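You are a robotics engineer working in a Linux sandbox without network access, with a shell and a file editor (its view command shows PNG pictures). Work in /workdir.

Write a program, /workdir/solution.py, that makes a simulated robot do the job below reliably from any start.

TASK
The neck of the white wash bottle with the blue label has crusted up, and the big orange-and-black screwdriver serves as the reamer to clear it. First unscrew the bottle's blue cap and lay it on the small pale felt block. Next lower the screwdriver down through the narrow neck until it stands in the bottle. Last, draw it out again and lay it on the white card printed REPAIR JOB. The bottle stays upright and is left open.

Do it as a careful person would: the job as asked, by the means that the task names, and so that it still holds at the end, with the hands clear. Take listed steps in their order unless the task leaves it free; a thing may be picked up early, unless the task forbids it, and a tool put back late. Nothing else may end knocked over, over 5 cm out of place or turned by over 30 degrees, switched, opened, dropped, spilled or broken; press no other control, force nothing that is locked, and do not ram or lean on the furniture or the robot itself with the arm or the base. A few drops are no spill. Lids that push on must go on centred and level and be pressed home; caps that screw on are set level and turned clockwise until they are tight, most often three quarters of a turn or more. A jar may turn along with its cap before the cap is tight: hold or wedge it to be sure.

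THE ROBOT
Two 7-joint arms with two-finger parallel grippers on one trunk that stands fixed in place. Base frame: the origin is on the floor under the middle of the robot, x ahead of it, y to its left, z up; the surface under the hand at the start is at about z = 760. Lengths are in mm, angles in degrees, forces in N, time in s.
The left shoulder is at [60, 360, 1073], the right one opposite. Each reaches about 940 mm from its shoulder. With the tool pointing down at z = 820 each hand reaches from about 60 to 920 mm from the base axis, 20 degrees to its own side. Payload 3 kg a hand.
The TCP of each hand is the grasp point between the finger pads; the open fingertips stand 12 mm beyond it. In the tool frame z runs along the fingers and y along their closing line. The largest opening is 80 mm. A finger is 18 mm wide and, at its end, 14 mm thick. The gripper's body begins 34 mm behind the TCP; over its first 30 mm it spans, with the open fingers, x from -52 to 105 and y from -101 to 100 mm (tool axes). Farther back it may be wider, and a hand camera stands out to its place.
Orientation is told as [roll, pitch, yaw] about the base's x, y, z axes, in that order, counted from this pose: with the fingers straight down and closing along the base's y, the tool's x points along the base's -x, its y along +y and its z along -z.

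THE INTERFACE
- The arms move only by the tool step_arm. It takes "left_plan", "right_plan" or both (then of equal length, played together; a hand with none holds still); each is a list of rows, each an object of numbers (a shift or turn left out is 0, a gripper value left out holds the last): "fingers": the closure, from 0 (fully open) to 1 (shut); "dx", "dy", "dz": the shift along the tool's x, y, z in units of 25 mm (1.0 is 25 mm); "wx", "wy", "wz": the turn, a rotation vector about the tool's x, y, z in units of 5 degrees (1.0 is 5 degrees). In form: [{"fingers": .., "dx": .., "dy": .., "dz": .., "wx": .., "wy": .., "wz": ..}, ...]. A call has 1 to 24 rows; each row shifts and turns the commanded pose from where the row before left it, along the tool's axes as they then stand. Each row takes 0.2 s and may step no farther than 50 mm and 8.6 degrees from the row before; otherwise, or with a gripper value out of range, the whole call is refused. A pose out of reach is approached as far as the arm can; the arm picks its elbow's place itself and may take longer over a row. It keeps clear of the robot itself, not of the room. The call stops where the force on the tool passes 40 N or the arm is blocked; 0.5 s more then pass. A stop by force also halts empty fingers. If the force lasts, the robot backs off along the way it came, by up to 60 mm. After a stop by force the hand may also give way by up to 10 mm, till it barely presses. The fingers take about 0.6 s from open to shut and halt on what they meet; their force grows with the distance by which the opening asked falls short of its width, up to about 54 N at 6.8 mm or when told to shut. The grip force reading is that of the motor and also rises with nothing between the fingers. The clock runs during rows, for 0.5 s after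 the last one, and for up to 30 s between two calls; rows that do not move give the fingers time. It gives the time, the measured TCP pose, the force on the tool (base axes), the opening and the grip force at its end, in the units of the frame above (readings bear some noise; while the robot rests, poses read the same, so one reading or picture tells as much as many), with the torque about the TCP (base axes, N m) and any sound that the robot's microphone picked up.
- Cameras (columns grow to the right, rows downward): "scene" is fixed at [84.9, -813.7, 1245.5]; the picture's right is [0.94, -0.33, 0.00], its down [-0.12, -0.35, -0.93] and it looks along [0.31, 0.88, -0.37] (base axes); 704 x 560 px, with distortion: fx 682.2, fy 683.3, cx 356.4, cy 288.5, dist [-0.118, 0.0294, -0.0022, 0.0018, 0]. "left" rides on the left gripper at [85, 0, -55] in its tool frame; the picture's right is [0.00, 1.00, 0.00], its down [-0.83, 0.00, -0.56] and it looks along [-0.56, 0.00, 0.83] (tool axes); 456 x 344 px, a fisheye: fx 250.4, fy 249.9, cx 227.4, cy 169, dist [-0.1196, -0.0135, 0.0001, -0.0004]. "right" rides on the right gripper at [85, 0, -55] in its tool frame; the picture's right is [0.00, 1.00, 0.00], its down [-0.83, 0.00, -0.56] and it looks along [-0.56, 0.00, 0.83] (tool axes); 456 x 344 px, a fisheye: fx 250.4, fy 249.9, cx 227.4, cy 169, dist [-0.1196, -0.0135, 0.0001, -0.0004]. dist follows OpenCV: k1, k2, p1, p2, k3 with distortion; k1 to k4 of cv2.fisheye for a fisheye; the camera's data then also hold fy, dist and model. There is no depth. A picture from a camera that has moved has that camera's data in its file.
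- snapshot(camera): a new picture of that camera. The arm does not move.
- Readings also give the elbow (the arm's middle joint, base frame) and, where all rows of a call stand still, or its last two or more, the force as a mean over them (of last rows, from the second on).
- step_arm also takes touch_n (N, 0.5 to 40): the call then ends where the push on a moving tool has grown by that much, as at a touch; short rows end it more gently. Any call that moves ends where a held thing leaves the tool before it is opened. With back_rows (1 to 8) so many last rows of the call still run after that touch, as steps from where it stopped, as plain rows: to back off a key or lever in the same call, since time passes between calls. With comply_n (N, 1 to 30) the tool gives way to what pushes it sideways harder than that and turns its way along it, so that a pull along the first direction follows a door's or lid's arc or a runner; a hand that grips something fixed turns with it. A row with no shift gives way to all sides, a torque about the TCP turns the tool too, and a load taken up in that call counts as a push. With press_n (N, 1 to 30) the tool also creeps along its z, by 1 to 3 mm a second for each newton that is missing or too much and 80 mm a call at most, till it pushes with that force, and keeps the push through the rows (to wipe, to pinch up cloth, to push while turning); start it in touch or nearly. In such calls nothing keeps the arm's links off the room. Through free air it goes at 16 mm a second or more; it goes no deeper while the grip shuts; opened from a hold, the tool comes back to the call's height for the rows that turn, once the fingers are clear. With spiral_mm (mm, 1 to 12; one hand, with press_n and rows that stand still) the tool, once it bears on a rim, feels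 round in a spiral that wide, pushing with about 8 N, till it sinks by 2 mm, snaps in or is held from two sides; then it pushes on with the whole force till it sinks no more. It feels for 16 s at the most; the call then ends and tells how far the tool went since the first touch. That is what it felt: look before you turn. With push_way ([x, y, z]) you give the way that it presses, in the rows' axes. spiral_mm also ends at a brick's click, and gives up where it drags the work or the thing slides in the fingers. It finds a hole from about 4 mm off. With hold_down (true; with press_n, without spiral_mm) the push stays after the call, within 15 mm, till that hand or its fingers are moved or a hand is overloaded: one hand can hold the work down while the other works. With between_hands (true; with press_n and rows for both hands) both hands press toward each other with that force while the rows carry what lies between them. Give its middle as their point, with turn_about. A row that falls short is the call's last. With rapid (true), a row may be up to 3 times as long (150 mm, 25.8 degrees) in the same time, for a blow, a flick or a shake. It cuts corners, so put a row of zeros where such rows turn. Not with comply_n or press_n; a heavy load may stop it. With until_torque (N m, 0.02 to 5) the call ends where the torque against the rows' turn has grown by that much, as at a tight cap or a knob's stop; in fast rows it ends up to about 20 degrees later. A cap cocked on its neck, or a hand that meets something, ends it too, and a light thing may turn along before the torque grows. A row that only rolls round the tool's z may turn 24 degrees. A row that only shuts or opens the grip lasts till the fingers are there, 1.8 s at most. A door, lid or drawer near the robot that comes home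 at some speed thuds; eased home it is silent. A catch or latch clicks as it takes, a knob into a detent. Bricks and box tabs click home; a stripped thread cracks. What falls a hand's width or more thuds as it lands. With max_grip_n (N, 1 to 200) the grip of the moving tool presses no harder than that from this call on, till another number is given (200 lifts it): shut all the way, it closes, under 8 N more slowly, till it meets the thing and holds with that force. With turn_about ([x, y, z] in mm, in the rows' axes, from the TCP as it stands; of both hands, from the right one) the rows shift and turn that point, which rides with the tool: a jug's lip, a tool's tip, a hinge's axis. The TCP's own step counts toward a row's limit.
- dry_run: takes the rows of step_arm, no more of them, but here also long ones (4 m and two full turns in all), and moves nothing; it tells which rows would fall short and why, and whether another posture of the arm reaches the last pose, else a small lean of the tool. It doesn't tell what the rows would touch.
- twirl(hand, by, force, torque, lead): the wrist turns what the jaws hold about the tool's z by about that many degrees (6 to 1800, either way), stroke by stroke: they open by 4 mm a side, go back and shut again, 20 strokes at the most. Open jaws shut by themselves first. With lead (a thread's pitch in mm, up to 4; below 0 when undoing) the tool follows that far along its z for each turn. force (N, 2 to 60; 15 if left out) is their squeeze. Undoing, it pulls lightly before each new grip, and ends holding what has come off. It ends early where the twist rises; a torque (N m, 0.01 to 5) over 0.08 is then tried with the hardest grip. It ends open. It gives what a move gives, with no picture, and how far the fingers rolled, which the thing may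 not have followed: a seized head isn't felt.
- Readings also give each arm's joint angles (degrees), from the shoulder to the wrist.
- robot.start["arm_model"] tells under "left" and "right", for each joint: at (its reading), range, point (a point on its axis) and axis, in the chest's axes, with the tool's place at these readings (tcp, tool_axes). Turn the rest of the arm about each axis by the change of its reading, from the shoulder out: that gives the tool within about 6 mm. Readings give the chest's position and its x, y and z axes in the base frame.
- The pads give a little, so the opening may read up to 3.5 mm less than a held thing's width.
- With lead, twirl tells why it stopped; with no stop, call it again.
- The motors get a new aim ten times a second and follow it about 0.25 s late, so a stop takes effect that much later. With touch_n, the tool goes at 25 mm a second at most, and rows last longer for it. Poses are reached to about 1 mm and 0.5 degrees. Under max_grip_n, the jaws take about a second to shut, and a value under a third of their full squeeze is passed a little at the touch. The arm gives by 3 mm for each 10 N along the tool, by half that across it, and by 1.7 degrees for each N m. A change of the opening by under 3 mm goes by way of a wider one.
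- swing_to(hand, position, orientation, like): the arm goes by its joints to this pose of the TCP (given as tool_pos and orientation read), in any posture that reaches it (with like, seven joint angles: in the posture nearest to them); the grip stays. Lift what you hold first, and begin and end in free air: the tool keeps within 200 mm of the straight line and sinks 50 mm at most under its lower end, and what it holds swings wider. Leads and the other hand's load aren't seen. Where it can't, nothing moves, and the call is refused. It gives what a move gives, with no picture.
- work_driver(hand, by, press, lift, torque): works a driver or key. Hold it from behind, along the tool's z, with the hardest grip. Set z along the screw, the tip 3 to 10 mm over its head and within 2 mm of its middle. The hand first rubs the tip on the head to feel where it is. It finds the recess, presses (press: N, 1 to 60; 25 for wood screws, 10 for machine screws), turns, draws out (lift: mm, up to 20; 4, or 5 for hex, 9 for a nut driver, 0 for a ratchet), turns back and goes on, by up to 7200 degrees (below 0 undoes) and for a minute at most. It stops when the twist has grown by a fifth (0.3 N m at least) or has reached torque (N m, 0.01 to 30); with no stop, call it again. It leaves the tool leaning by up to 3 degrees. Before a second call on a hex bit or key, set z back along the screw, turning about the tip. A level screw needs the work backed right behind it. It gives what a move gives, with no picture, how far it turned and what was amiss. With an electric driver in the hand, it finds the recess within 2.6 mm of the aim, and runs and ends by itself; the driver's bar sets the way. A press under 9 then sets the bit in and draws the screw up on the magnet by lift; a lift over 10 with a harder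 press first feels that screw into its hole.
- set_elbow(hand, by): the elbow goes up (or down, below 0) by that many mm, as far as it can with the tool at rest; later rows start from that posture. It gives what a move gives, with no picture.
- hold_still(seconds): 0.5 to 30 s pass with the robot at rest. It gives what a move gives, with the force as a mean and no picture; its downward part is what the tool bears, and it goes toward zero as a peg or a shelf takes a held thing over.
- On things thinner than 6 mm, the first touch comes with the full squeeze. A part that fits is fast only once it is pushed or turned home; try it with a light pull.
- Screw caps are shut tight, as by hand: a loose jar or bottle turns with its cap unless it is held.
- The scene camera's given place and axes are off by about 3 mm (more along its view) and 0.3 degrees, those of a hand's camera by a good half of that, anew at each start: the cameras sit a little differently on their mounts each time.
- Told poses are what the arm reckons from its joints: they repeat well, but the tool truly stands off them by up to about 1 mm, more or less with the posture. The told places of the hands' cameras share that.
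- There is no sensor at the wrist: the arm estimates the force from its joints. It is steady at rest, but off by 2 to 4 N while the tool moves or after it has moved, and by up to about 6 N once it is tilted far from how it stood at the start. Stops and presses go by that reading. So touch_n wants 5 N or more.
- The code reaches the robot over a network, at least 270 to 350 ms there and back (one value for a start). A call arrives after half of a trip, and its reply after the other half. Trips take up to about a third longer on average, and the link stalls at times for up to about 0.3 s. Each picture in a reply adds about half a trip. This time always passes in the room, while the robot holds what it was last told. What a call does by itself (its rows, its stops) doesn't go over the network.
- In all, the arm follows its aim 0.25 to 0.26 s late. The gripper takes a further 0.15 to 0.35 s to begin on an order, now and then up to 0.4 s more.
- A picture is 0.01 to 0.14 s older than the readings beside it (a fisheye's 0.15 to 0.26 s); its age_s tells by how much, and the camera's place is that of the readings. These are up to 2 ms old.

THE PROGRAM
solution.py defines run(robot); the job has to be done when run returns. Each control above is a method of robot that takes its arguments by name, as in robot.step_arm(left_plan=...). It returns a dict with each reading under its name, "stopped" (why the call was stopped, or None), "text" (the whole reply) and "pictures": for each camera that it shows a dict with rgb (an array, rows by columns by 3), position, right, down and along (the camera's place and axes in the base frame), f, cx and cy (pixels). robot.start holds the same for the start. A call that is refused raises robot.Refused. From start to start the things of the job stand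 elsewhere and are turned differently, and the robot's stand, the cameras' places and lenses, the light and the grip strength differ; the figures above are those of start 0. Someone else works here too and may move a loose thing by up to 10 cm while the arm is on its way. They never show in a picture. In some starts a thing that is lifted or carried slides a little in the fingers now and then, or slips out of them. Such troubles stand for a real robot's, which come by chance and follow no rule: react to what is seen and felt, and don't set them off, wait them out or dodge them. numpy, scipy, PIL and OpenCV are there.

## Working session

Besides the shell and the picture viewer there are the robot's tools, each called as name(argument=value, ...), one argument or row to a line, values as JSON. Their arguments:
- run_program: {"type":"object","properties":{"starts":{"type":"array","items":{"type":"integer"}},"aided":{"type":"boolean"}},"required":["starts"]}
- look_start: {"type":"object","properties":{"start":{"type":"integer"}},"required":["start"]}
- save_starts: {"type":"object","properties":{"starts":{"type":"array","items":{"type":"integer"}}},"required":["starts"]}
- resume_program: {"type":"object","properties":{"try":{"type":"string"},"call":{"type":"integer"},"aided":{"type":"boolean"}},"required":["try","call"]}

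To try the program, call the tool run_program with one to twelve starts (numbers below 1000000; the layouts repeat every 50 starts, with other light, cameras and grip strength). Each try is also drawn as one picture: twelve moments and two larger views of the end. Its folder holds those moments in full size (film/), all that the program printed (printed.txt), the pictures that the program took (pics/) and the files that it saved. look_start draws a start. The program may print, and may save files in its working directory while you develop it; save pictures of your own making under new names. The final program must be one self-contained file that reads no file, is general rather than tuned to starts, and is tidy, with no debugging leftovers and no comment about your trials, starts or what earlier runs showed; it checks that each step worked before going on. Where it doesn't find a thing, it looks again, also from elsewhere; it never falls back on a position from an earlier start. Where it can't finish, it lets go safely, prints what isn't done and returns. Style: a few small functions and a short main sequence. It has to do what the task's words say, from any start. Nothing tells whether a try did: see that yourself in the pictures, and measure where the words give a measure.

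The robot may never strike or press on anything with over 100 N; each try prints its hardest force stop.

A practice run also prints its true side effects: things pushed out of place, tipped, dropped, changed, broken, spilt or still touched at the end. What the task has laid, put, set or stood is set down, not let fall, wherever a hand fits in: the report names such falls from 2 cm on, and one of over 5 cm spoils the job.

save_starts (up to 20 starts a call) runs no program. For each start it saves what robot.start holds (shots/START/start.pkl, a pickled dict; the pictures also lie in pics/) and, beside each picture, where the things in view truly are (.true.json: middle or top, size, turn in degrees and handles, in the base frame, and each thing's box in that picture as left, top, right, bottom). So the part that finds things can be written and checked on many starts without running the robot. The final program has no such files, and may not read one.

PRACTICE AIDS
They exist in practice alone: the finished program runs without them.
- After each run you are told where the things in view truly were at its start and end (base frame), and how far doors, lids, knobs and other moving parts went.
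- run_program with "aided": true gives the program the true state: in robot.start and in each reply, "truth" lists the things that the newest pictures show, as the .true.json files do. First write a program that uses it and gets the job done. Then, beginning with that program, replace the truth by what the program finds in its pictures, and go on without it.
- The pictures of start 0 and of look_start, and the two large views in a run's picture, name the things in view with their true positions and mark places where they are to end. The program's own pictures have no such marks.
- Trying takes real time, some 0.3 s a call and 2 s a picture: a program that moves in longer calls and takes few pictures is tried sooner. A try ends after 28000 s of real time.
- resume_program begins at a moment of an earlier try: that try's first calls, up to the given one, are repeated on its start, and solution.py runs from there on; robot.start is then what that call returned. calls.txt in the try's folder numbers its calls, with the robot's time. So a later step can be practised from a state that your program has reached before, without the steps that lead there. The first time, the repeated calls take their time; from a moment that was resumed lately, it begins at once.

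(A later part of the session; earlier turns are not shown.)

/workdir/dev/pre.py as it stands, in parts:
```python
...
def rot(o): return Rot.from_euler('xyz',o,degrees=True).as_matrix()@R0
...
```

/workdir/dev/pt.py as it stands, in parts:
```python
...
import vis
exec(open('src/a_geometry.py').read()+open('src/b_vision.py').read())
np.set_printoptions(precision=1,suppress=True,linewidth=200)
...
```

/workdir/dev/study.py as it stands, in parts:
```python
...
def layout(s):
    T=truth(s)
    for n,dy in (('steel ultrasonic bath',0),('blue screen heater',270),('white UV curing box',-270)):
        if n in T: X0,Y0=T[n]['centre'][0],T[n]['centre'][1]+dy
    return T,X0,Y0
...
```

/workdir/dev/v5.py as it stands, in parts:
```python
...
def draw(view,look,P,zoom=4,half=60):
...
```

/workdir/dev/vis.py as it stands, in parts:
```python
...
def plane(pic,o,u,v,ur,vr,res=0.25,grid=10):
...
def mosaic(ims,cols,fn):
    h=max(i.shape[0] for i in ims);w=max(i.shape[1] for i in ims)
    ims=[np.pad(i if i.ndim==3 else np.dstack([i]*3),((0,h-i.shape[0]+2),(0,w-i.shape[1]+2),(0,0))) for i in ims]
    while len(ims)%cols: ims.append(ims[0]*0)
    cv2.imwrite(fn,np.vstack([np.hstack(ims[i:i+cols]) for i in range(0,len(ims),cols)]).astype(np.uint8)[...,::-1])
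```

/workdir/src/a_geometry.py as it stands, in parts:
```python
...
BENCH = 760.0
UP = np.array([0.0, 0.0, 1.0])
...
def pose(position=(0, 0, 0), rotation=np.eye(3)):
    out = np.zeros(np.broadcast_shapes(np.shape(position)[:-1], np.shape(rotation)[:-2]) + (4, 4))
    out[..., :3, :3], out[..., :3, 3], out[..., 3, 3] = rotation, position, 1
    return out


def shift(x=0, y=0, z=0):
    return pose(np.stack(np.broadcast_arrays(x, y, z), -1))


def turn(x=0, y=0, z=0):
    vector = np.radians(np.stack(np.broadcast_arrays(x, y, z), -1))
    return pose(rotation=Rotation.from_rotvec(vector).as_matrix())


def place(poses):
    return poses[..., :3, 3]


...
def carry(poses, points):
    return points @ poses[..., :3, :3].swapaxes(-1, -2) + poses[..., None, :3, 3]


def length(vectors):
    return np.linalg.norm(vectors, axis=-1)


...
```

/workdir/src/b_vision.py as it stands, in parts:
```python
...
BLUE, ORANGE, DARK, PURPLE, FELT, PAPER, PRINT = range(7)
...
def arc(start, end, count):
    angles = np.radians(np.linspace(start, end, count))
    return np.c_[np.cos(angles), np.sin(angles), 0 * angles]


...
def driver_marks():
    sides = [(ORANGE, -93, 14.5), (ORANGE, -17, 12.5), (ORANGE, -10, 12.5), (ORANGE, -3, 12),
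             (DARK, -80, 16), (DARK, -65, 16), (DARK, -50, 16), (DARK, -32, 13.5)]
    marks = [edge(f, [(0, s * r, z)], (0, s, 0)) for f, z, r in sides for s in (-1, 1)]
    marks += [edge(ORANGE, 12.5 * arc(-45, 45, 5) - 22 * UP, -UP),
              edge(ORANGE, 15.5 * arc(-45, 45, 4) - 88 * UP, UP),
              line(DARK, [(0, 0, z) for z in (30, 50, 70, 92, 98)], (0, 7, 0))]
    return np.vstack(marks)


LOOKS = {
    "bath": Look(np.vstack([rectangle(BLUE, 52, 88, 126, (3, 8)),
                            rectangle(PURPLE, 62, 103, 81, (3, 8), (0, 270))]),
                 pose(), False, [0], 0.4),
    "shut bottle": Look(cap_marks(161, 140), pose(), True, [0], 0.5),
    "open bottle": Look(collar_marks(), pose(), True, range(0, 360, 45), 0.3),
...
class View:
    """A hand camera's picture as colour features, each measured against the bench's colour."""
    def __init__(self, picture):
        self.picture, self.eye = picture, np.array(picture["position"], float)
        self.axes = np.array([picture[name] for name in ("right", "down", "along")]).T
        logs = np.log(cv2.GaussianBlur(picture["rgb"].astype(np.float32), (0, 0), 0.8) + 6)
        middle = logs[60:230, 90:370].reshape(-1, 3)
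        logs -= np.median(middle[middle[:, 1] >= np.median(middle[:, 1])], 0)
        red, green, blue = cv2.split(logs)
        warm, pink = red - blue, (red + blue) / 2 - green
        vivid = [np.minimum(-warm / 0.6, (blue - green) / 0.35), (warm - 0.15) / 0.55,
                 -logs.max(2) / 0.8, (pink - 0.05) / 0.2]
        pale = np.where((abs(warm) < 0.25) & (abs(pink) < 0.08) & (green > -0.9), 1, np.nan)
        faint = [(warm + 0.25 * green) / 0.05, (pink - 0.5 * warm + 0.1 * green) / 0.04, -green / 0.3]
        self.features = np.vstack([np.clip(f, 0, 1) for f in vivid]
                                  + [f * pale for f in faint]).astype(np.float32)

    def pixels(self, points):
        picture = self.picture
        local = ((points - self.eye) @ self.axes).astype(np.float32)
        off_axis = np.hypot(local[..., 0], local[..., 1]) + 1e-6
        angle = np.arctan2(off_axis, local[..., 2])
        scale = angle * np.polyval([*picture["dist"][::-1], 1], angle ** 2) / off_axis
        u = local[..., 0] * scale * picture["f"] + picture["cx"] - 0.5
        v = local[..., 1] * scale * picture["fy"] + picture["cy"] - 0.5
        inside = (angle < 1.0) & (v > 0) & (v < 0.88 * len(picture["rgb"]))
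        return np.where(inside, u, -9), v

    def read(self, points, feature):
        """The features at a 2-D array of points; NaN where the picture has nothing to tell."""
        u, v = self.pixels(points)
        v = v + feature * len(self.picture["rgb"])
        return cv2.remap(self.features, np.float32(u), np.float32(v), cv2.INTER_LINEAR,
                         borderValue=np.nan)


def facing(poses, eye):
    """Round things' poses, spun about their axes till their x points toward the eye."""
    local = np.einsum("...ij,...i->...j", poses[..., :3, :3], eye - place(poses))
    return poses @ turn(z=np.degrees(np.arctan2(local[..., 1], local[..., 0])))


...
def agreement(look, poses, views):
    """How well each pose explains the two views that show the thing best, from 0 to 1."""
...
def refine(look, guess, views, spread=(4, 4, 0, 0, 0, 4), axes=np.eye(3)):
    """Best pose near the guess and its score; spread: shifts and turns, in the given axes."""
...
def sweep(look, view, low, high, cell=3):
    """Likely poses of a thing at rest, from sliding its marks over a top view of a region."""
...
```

View /workdir/dev/m.png

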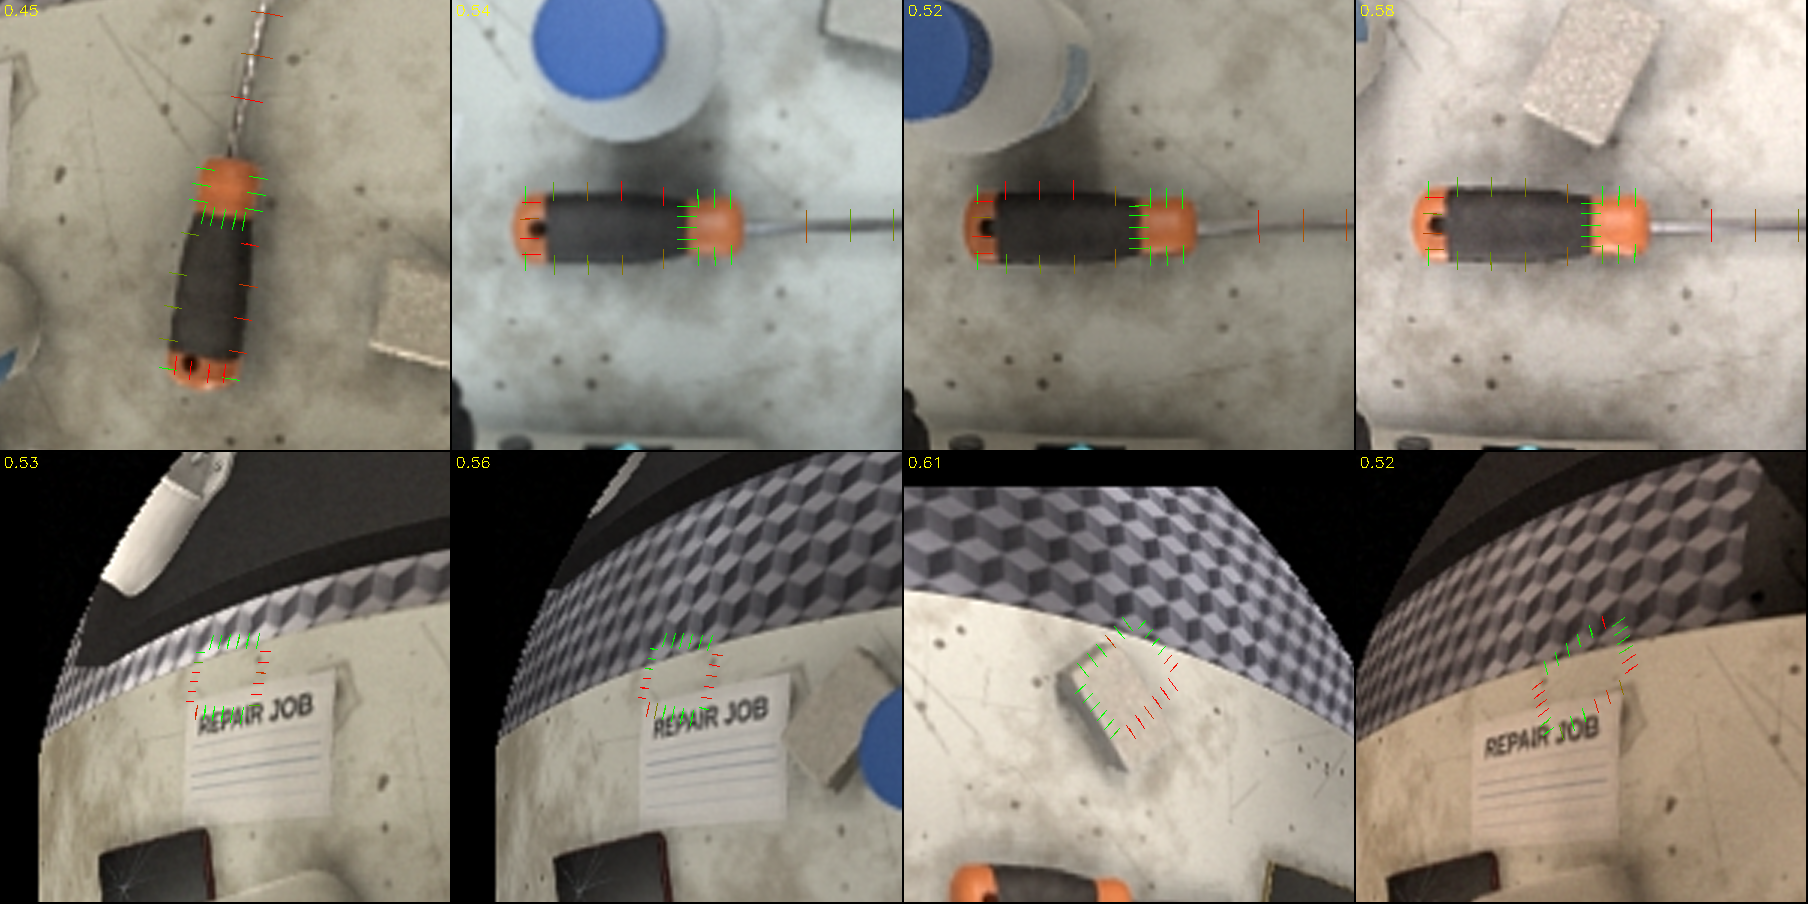

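```bash
cd /workdir; cat > dev/v6.py <<'E'
import sys; sys.path.insert(0,'dev')
from pt import *
np.set_printoptions(precision=2,suppress=True,linewidth=220)
L=LOOKS['driver'];A=[];B=[];F=[]
ts=np.arange(-108,9,1.);ys=np.arange(-20,20.1,1)
for s in range(12):
    S=pickle.load(open(f'runs/008_start{s}/shots.pkl','rb'));T,X0,Y0=layout(s);t=T['cross screwdriver']
    P=shift(*t['centre'][:2],BENCH)@turn(z=t['yaw'])@L.rest
    for x in S[2:]:
        v=View(x['pic']);Q=facing(P,v.eye)
        if agreement(L,P[None],[v])[0]>.3 and length(v.eye-place(Q))<360:
            r=np.interp(ts,[-102,-95,-88,-45,-22,0],[8,14,15.5,16,12.5,12.5])
            A.append(np.mean([v.read(carry(Q,np.c_[r*np.cos(a),r*np.sin(a),ts])[None],ORANGE)[0] for a in(-.7,.7)],0))
            u,w=v.pixels(carry(Q,np.array([[0,y,z] for z in(-93,-80,-65,-50,-40,-30,-17,-10,-3) for y in ys])).reshape(9,-1,3))
            im=cv2.remap(x['pic']['rgb'].astype(np.float32),np.float32(u),np.float32(w),cv2.INTER_LINEAR)[...,2]
            B.append(np.log(im+6)-np.log(im[:,[0,-1]].mean(1)+6)[:,None])
        k=T['felt polishing block']['centre']
    v=View(S[4]['pic']);lg=np.log(S[4]['pic']['rgb'].astype(np.float32)+6);m=lg[60:230,90:370].reshape(-1,3);lg-=np.median(m[m[:,1]>=np.median(m[:,1])],0)
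    u,w=v.pixels(np.array([[X0-330,Y0+y,760.] for y in range(150,300,3)]));f=lg[w.astype(int),u.astype(int)]
    F.append(np.percentile(np.c_[f[:,0]-f[:,2],(f[:,0]+f[:,2])/2-f[:,1],f[:,1]],[10,90],axis=0).T.ravel())
A=np.nanmean(A,0);print(len(B));print([ (ts[i]+(.5-A[i])/(A[i+1]-A[i])).round(1) for i in range(len(ts)-1) if (A[i]-.5)*(A[i+1]-.5)<0])
B=np.mean(B,0)
for b in B:
    g=np.abs(np.diff(b));yy=(ys[1:]+ys[:-1])/2;print([round(float((g[m]**3*yy[m]).sum()/(g[m]**3).sum()),1) for m in(yy<-8,yy>8)],end=' ')
print();print(np.array(F))
E
python dev/v6.py
```

```text
21
[np.float64(-100.4), np.float64(-84.7), np.float64(-25.3), np.float64(-1.4)]
[-15.6, 14.5] [-16.2, 16.0] [-16.3, 15.9] [-16.0, 15.9] [-15.2, 15.3] [-13.8, 13.5] [-12.2, 13.3] [-12.9, 13.3] [-12.0, 11.5] 
[[-0.12 -0.06  0.04  0.07 -1.24 -0.74]
 [-0.15 -0.08  0.04  0.07 -1.33 -0.68]
 [-0.16 -0.1   0.04  0.06 -1.   -0.33]
 [-0.15 -0.08  0.04  0.07 -1.17 -0.53]
 [-0.14 -0.06  0.03  0.06 -1.16 -0.37]
 [-0.19 -0.11  0.04  0.07 -1.1  -0.62]
 [-0.2  -0.13  0.04  0.08 -1.   -0.35]
 [-0.14 -0.05  0.04  0.07 -1.23 -0.51]
 [-0.15 -0.06  0.04  0.09 -1.2  -0.55]
 [-0.15 -0.06  0.03  0.07 -1.35 -0.64]
 [-0.17 -0.11  0.05  0.07 -1.29 -0.64]
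 [-0.15 -0.08  0.03  0.08 -1.18 -0.56]]
```

```bash
cd /workdir; python - <<'E'
s=open('src/b_vision.py').read()
s=s.replace('''    sides = [(ORANGE, -93, 14.5), (ORANGE, -17, 12.5), (ORANGE, -10, 12.5), (ORANGE, -3, 12),
             (DARK, -80, 16), (DARK, -65, 16), (DARK, -50, 16), (DARK, -32, 13.5)]''','''    sides = [(ORANGE, -94, 14.5), (ORANGE, -89, 15.5), (ORANGE, -20, 12.7), (ORANGE, -13, 12.7),
             (ORANGE, -6, 12.3), (DARK, -75, 16), (DARK, -55, 16), (DARK, -35, 14.5)]''')
s=s.replace("12.5 * arc(-45, 45, 5) - 22 * UP","12.7 * arc(-45, 45, 4) - 25 * UP").replace("15.5 * arc(-45, 45, 4) - 88 * UP","16 * arc(-50, 50, 4) - 85 * UP")
s=s.replace("(30, 50, 70, 92, 98)","(40, 70, 92, 98)")
a=s.index('        vivid = [');b=s.index('    def pixels')
s=s[:a]+'''        pale = (abs(warm) < 0.25) & (abs(pink) < 0.08) & (green > -0.9)
        self.features = np.vstack([
            np.clip(np.minimum(-warm / 0.6, (blue - green) / 0.35), 0, 1),
            np.clip((warm - 0.15) / 0.55, 0, 1),
            -logs.max(2) / 0.4,
            np.clip((pink - 0.05) / 0.2, 0, 1),
            np.where(pale & (pink - 0.3 * warm < 0.035), (warm + 0.25 * green) / 0.05, np.nan),
            np.where(pale & (pink < 0.04), (pink - 0.5 * warm + 0.1 * green) / 0.04, np.nan),
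            np.where(pale, -green / 0.25, np.nan)]).astype(np.float32)

'''+s[b:]
open('src/b_vision.py','w').write(s)
E
python dev/pt.py bath "shut bottle" driver & python dev/pt.py block card > /tmp/o2; wait; cat /tmp/o2
```

```text
 0 | bath 0.72 [-3.3  0.5  0. ] false 0.45 | shut bottle 0.54 [0.2 0.1 0. ] false 0.17 | driver 0.77 [ 0.1  3.6 -1.4] false 0.56 2.5
 1 | bath 0.61 [-6.2 -0.7  0. ] false 0.18 | shut bottle 0.74 [-0.5  0.2  0. ] false 0.20 | driver 0.80 [-2.1 -0.3 -0.2] false 0.52 2.5
 2 | bath 0.69 [-2.3 -2.   0. ] false 0.41 | shut bottle 0.83 [-0.4 -0.   0. ] false 0.19 | driver 0.78 [ 0.5 -2.1 -1. ] false 0.48 2.6
 3 | bath 0.62 [-2.9 -1.9  0. ] false 0.33 | shut bottle 0.75 [ 0.8 -1.5  0. ] false 0.21 | driver 0.73 [ 1.9 -3.1  0. ] false 0.45 2.6
 4 | bath 0.67 [-2.3 -1.9  0. ] | shut bottle 0.79 [1.6 1.3 0. ] false 0.20 | driver 0.79 [ 0.6 -0.8 -0.8] false 0.49 2.2
 5 | bath 0.67 [-2.1 -1.3  0. ] false 0.40 | shut bottle 0.80 [ 0.1 -1.   0. ] false 0.21 | driver 0.74 [-1.6  0.5 -0.4] false 0.54 2.2
 6 | bath 0.29 [-9.1 -3.   0. ] false 0.18 | shut bottle 0.73 [-1.5 -0.   0. ] false 0.21 | driver 0.82 [-2.2 -0.1 -0.8] false 0.51 2.3
 7 | bath 0.64 [-4.8  0.6  0. ] | shut bottle 0.86 [-2.7  1.5  0. ] false 0.20 | driver 0.81 [-2.   0.6 -0.7] false 0.48 2.5
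 8 | bath 0.62 [-3.9 -3.1  0. ] false 0.35 | shut bottle 0.72 [-0.  -0.7  0. ] false 0.17 | driver 0.80 [ 0.5 -0.3  0.2] false 0.58 2.6
 9 | bath 0.61 [-4.6 -0.3  0. ] | shut bottle 0.81 [-1.4  1.1  0. ] false 0.22 | driver 0.82 [-1.5 -0.8 -0.4] false 0.50 2.7
10 | bath 0.70 [-3.3  0.   0. ] false 0.47 | shut bottle 0.85 [-0.2  0.6  0. ] false 0.21 | driver 0.73 [-0.1  0.6 -0.6] false 0.46 2.7
11 | bath 0.75 [-2.8  0.3  0. ] | shut bottle 0.86 [0.1 0.3 0. ] false 0.19 | driver 0.86 [-0.1 -0.6 -0.6] false 0.49 2.6
 0 | block 0.87 [-4.   0.4  0.1] false 0.40 | card 0.88 [-1.7  2.6 -0.2] false 0.49 3.5
 1 | block 0.67 [1.  1.9 1.6] false 0.45 | card 0.92 [-2.5  0.1 -1. ] false 0.55 3.4
 2 | block 0.81 [ 0.7 -0.5 -0.8] false 0.38 | card 0.90 [-1.2 -1.  -1.2] false 0.50 3.5
 3 | block 0.72 [ 2.1 -0.7 -1.3] false 0.37 | card 0.86 [-2.1  0.7  0.5] false 0.49 3.3
 4 | block 0.77 [ 0.1  0.3 -2.1] false 0.41 | card 0.86 [-0.9  1.7 -0.3] false 0.51 3.4
 5 | block 0.65 [-0.8  1.1 -5.8] false 0.44 | card 0.85 [ 0.5  0.7 -0.8] false 0.49 3.8
 6 | block 0.66 [-3.9 -0.8 -2.2] false 0.40 | card 0.80 [-1.4  0.3 -0.9] false 0.49 3.8
 7 | block 0.84 [-2.2  2.8 -1.4] false 0.38 | card 0.86 [-3.   1.4 -0.2] false 0.53 3.8
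 8 | block 0.63 [ 1.5 -1.7 -0.4] false 0.34 | card 0.89 [-1.5 -0.8  0.6] false 0.49 3.7
 9 | block 0.83 [-2.6 -0.5  0.3] false 0.43 | card 0.95 [-1.8 -0.1 -0.1] false 0.56 3.7
10 | block 0.58 [-0.9 -0.2  2.7] false 0.36 | card 0.95 [0.8 1.1 0.1] false 0.53 3.6
11 | block 0.84 [0.  0.1 1.7] false 0.38 | card 0.83 [-0.3  1.3 -0.9] false 0.51 3.6
```

```bash
cd /workdir; cat > dev/v7.py <<'E'
import sys; sys.path.insert(0,'dev')
from v5 import *
st=pickle.load(open('shots/13/start.pkl','rb'));print(st['arm_model']['left']['range'],st['arm_model']['right']['range'])
Z=[];
for s in range(35):
    st=pickle.load(open(f'shots/{s}/start.pkl','rb'));Z.append(st['left_tool_pos']+st['right_tool_pos']+st['left_orientation']+st['chest position'])
print(np.min(Z,0),np.max(Z,0))
S=pickle.load(open('runs/007_start13/shots.pkl','rb'));ims=[]
tool=lambda n,h:pose(n[h+'_tool_pos'],vis.rot(n[h+'_orientation']))
L=LOOKS['driver']
for i in (0,1,3,4):
    x=S[i];v=View(x['pic']);Tl=tool(x['now'],'left');t={k['name']:k for k in x['truth']}
    G=Tl@turn(y=67)@shift(z=48)
    for k in range(3):
        g=Tl@turn(y=RNG.normal()*5)@inverse(Tl)@G@shift(z=RNG.normal()*4)
        P,sc=refine(L,g,[v],(6,0,6,0,8,0),Tl[:3,:3]);print(x['cam'],x['tag'],round(sc,2),place(P),'tip',carry(P,np.array([[0,0,102.]]))[0],t.get('cross screwdriver',{}).get('centre'))
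    ims.append(draw(v,L,P,2 if x['cam']=='right' else 1,110 if x['cam']=='right' else 220))
L=LOOKS['open bottle'];S6=pickle.load(open('runs/006_start13/shots.pkl','rb'))
for x in (S[0],S[3],S6[0],S6[7]):
    v=View(x['pic']);t={k['name']:k for k in x['truth']}
    b=t.get('board wash bottle',{}).get('centre',[436,-87])
    R=sorted([refine(L,g,[v],(4,4,0,0,0,0)) for g in sweep(L,v,(b[0]-130,b[1]-130,BENCH),(b[0]+130,b[1]+130))],key=lambda r:-r[1])
    print(x['cam'],x['tag'],b,[(round(r[1],2),place(r[0])[:2]) for r in R]);ims.append(draw(v,L,refine(L,shift(*b[:2],BENCH),[v],(3,3,0,0,0,0))[0],5,44))
vis.mosaic(ims,4,'dev/m.png')
E
python dev/v7.py
```

```text
[[-164.0, 164.0], [-99.0, 99.0], [-164.0, 164.0], [6.0, 174.0], [-164.0, 164.0], [-33.0, 179.0], [-209.0, 119.0]] [[-164.0, 164.0], [-99.0, 99.0], [-164.0, 164.0], [6.0, 174.0], [-164.0, 164.0], [-33.0, 179.0], [-209.0, 119.0]]
[ 333.3   25.2 1049.2  405.5 -446.  1052.7   -0.1   -0.1   -0.1   -0.2   -0.2 1072.7] [ 674.6  413.4 1150.6  673.4  -38.6 1150.7    0.2    0.2    0.2    0.2    0.3 1073.3]
right over 0.49 [ 436.6  -86.7 1042. ] tip [436.2 -86.1 940. ] [436.0, -86.0, 1042.0]
right over 0.49 [ 436.6  -86.8 1042.1] tip [436.3 -86.9 940.1] [436.0, -86.0, 1042.0]
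right over 0.49 [ 436.6  -86.7 1042. ] tip [436.3 -86.7 940. ] [436.0, -86.0, 1042.0]
left over 0.3 [ 441.9 -117.1 1053.9] tip [437.7 -94.5 954.5] [436.0, -86.0, 1042.0]
left over 0.21 [ 436.   -83.5 1037.7] tip [434.6 -77.3 935.9] [436.0, -86.0, 1042.0]
left over 0.21 [ 436.   -83.3 1037.7] tip [434.5 -76.7 935.9] [436.0, -86.0, 1042.0]
right down 0.6 [435.9 -86.1 939.5] tip [435.8 -85.4 837.5] [435.0, -85.0, 940.0]
right down 0.6 [435.9 -86.  939.5] tip [435.8 -85.4 837.5] [435.0, -85.0, 940.0]
right down 0.6 [435.9 -86.  939.5] tip [435.8 -85.4 837.5] [435.0, -85.0, 940.0]
left down 0.3 [436.1 -87.2 936.6] tip [435.6 -84.3 834.6] [435.0, -85.0, 940.0]
left down 0.3 [436.4 -89.2 937.1] tip [436.4 -88.6 835.1] [435.0, -85.0, 940.0]
left down 0.29 [436.2 -88.4 936.8] tip [436.1 -86.8 834.8] [435.0, -85.0, 940.0]
right over [436.0, -88.0, 839.0] [(np.float32(0.85), array([436.5, -84.3])), (np.float32(0.21), array([391.4, -89.5])), (np.float32(0.09), array([ 419.2, -100.7]))]
right down [436.0, -88.0, 839.0] [(np.float32(0.73), array([436.5, -84.5])), (np.float32(0.32), array([374.1, -84.6])), (np.float32(0.1), array([ 419.6, -101.1]))]
left lifted [436.0, -87.0, 839.0] [(np.float32(0.85), array([437.1, -87.3])), (np.float32(0.15), array([ 413.5, -110.4])), (np.float32(0.1), array([442.7, -46. ]))]
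left pregrasp [436.0, -88.0, 839.0] [(np.float32(0.27), array([393.9,   8.4])), (np.float32(0.17), array([382.4,  36. ])), (np.float32(0.07), array([404.6,  47.8]))]
```

View /workdir/dev/m.png

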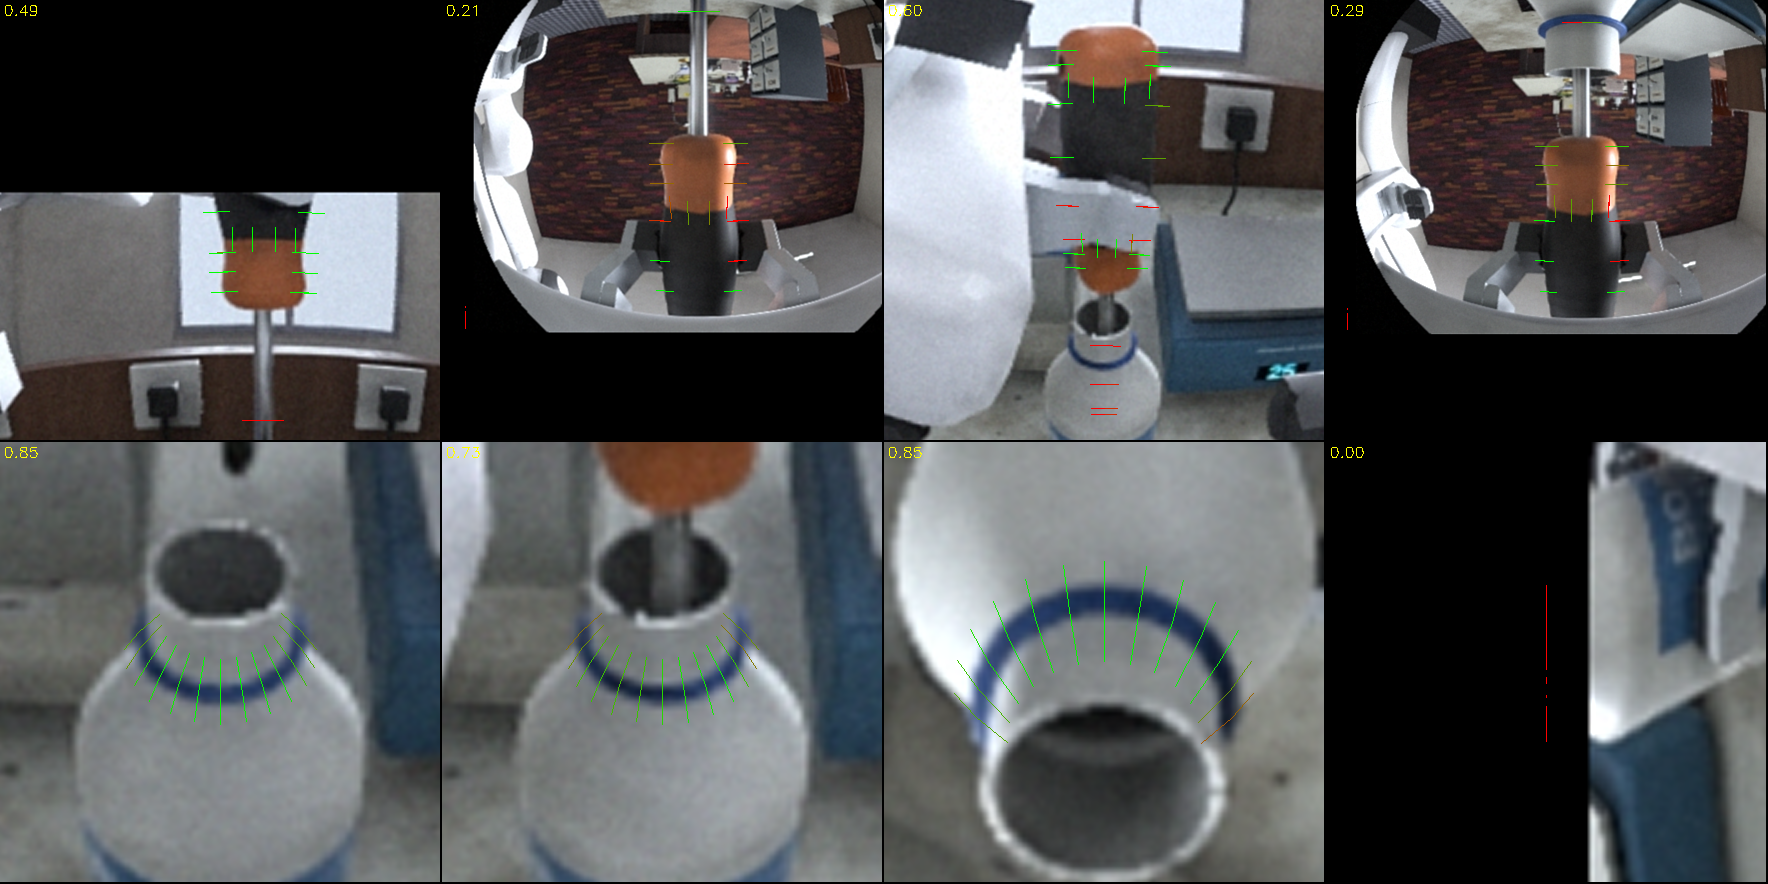

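```bash
cd /workdir; cat > dev/v8.py <<'E'
import sys,pickle; sys.path.insert(0,'dev')
from vis import *
from study import layout
ims=[]
for s in (0,6):
    S=pickle.load(open(f'runs/008_start{s}/shots.pkl','rb'));T,X0,Y0=layout(s)
    ims.append(plane(S[2]['pic'],[X0,Y0,0],[0,1,0],[1,0,0],(300,1700),(-900,500),res=3,grid=100))
for s in (2,3,5,9,12,20):
    st=pickle.load(open(f'shots/{s}/start.pkl','rb'));ims.append(cv2.resize(st['pictures']['scene']['rgb'],(466,370)));print(s,st['pictures']['scene']['position'])
mosaic(ims,4,'dev/m.png')
E
python dev/v8.py
```

```text
2 [1041.3 -592.8 1317.1]
3 [ 724.2 -575.  1225.4]
5 [  79.5  895.3 1180.7]
9 [ 690.4  846.2 1156.1]
12 [  82.1 -777.5 1217.2]
20 [ 624.2 1605.3 1260.1]
```

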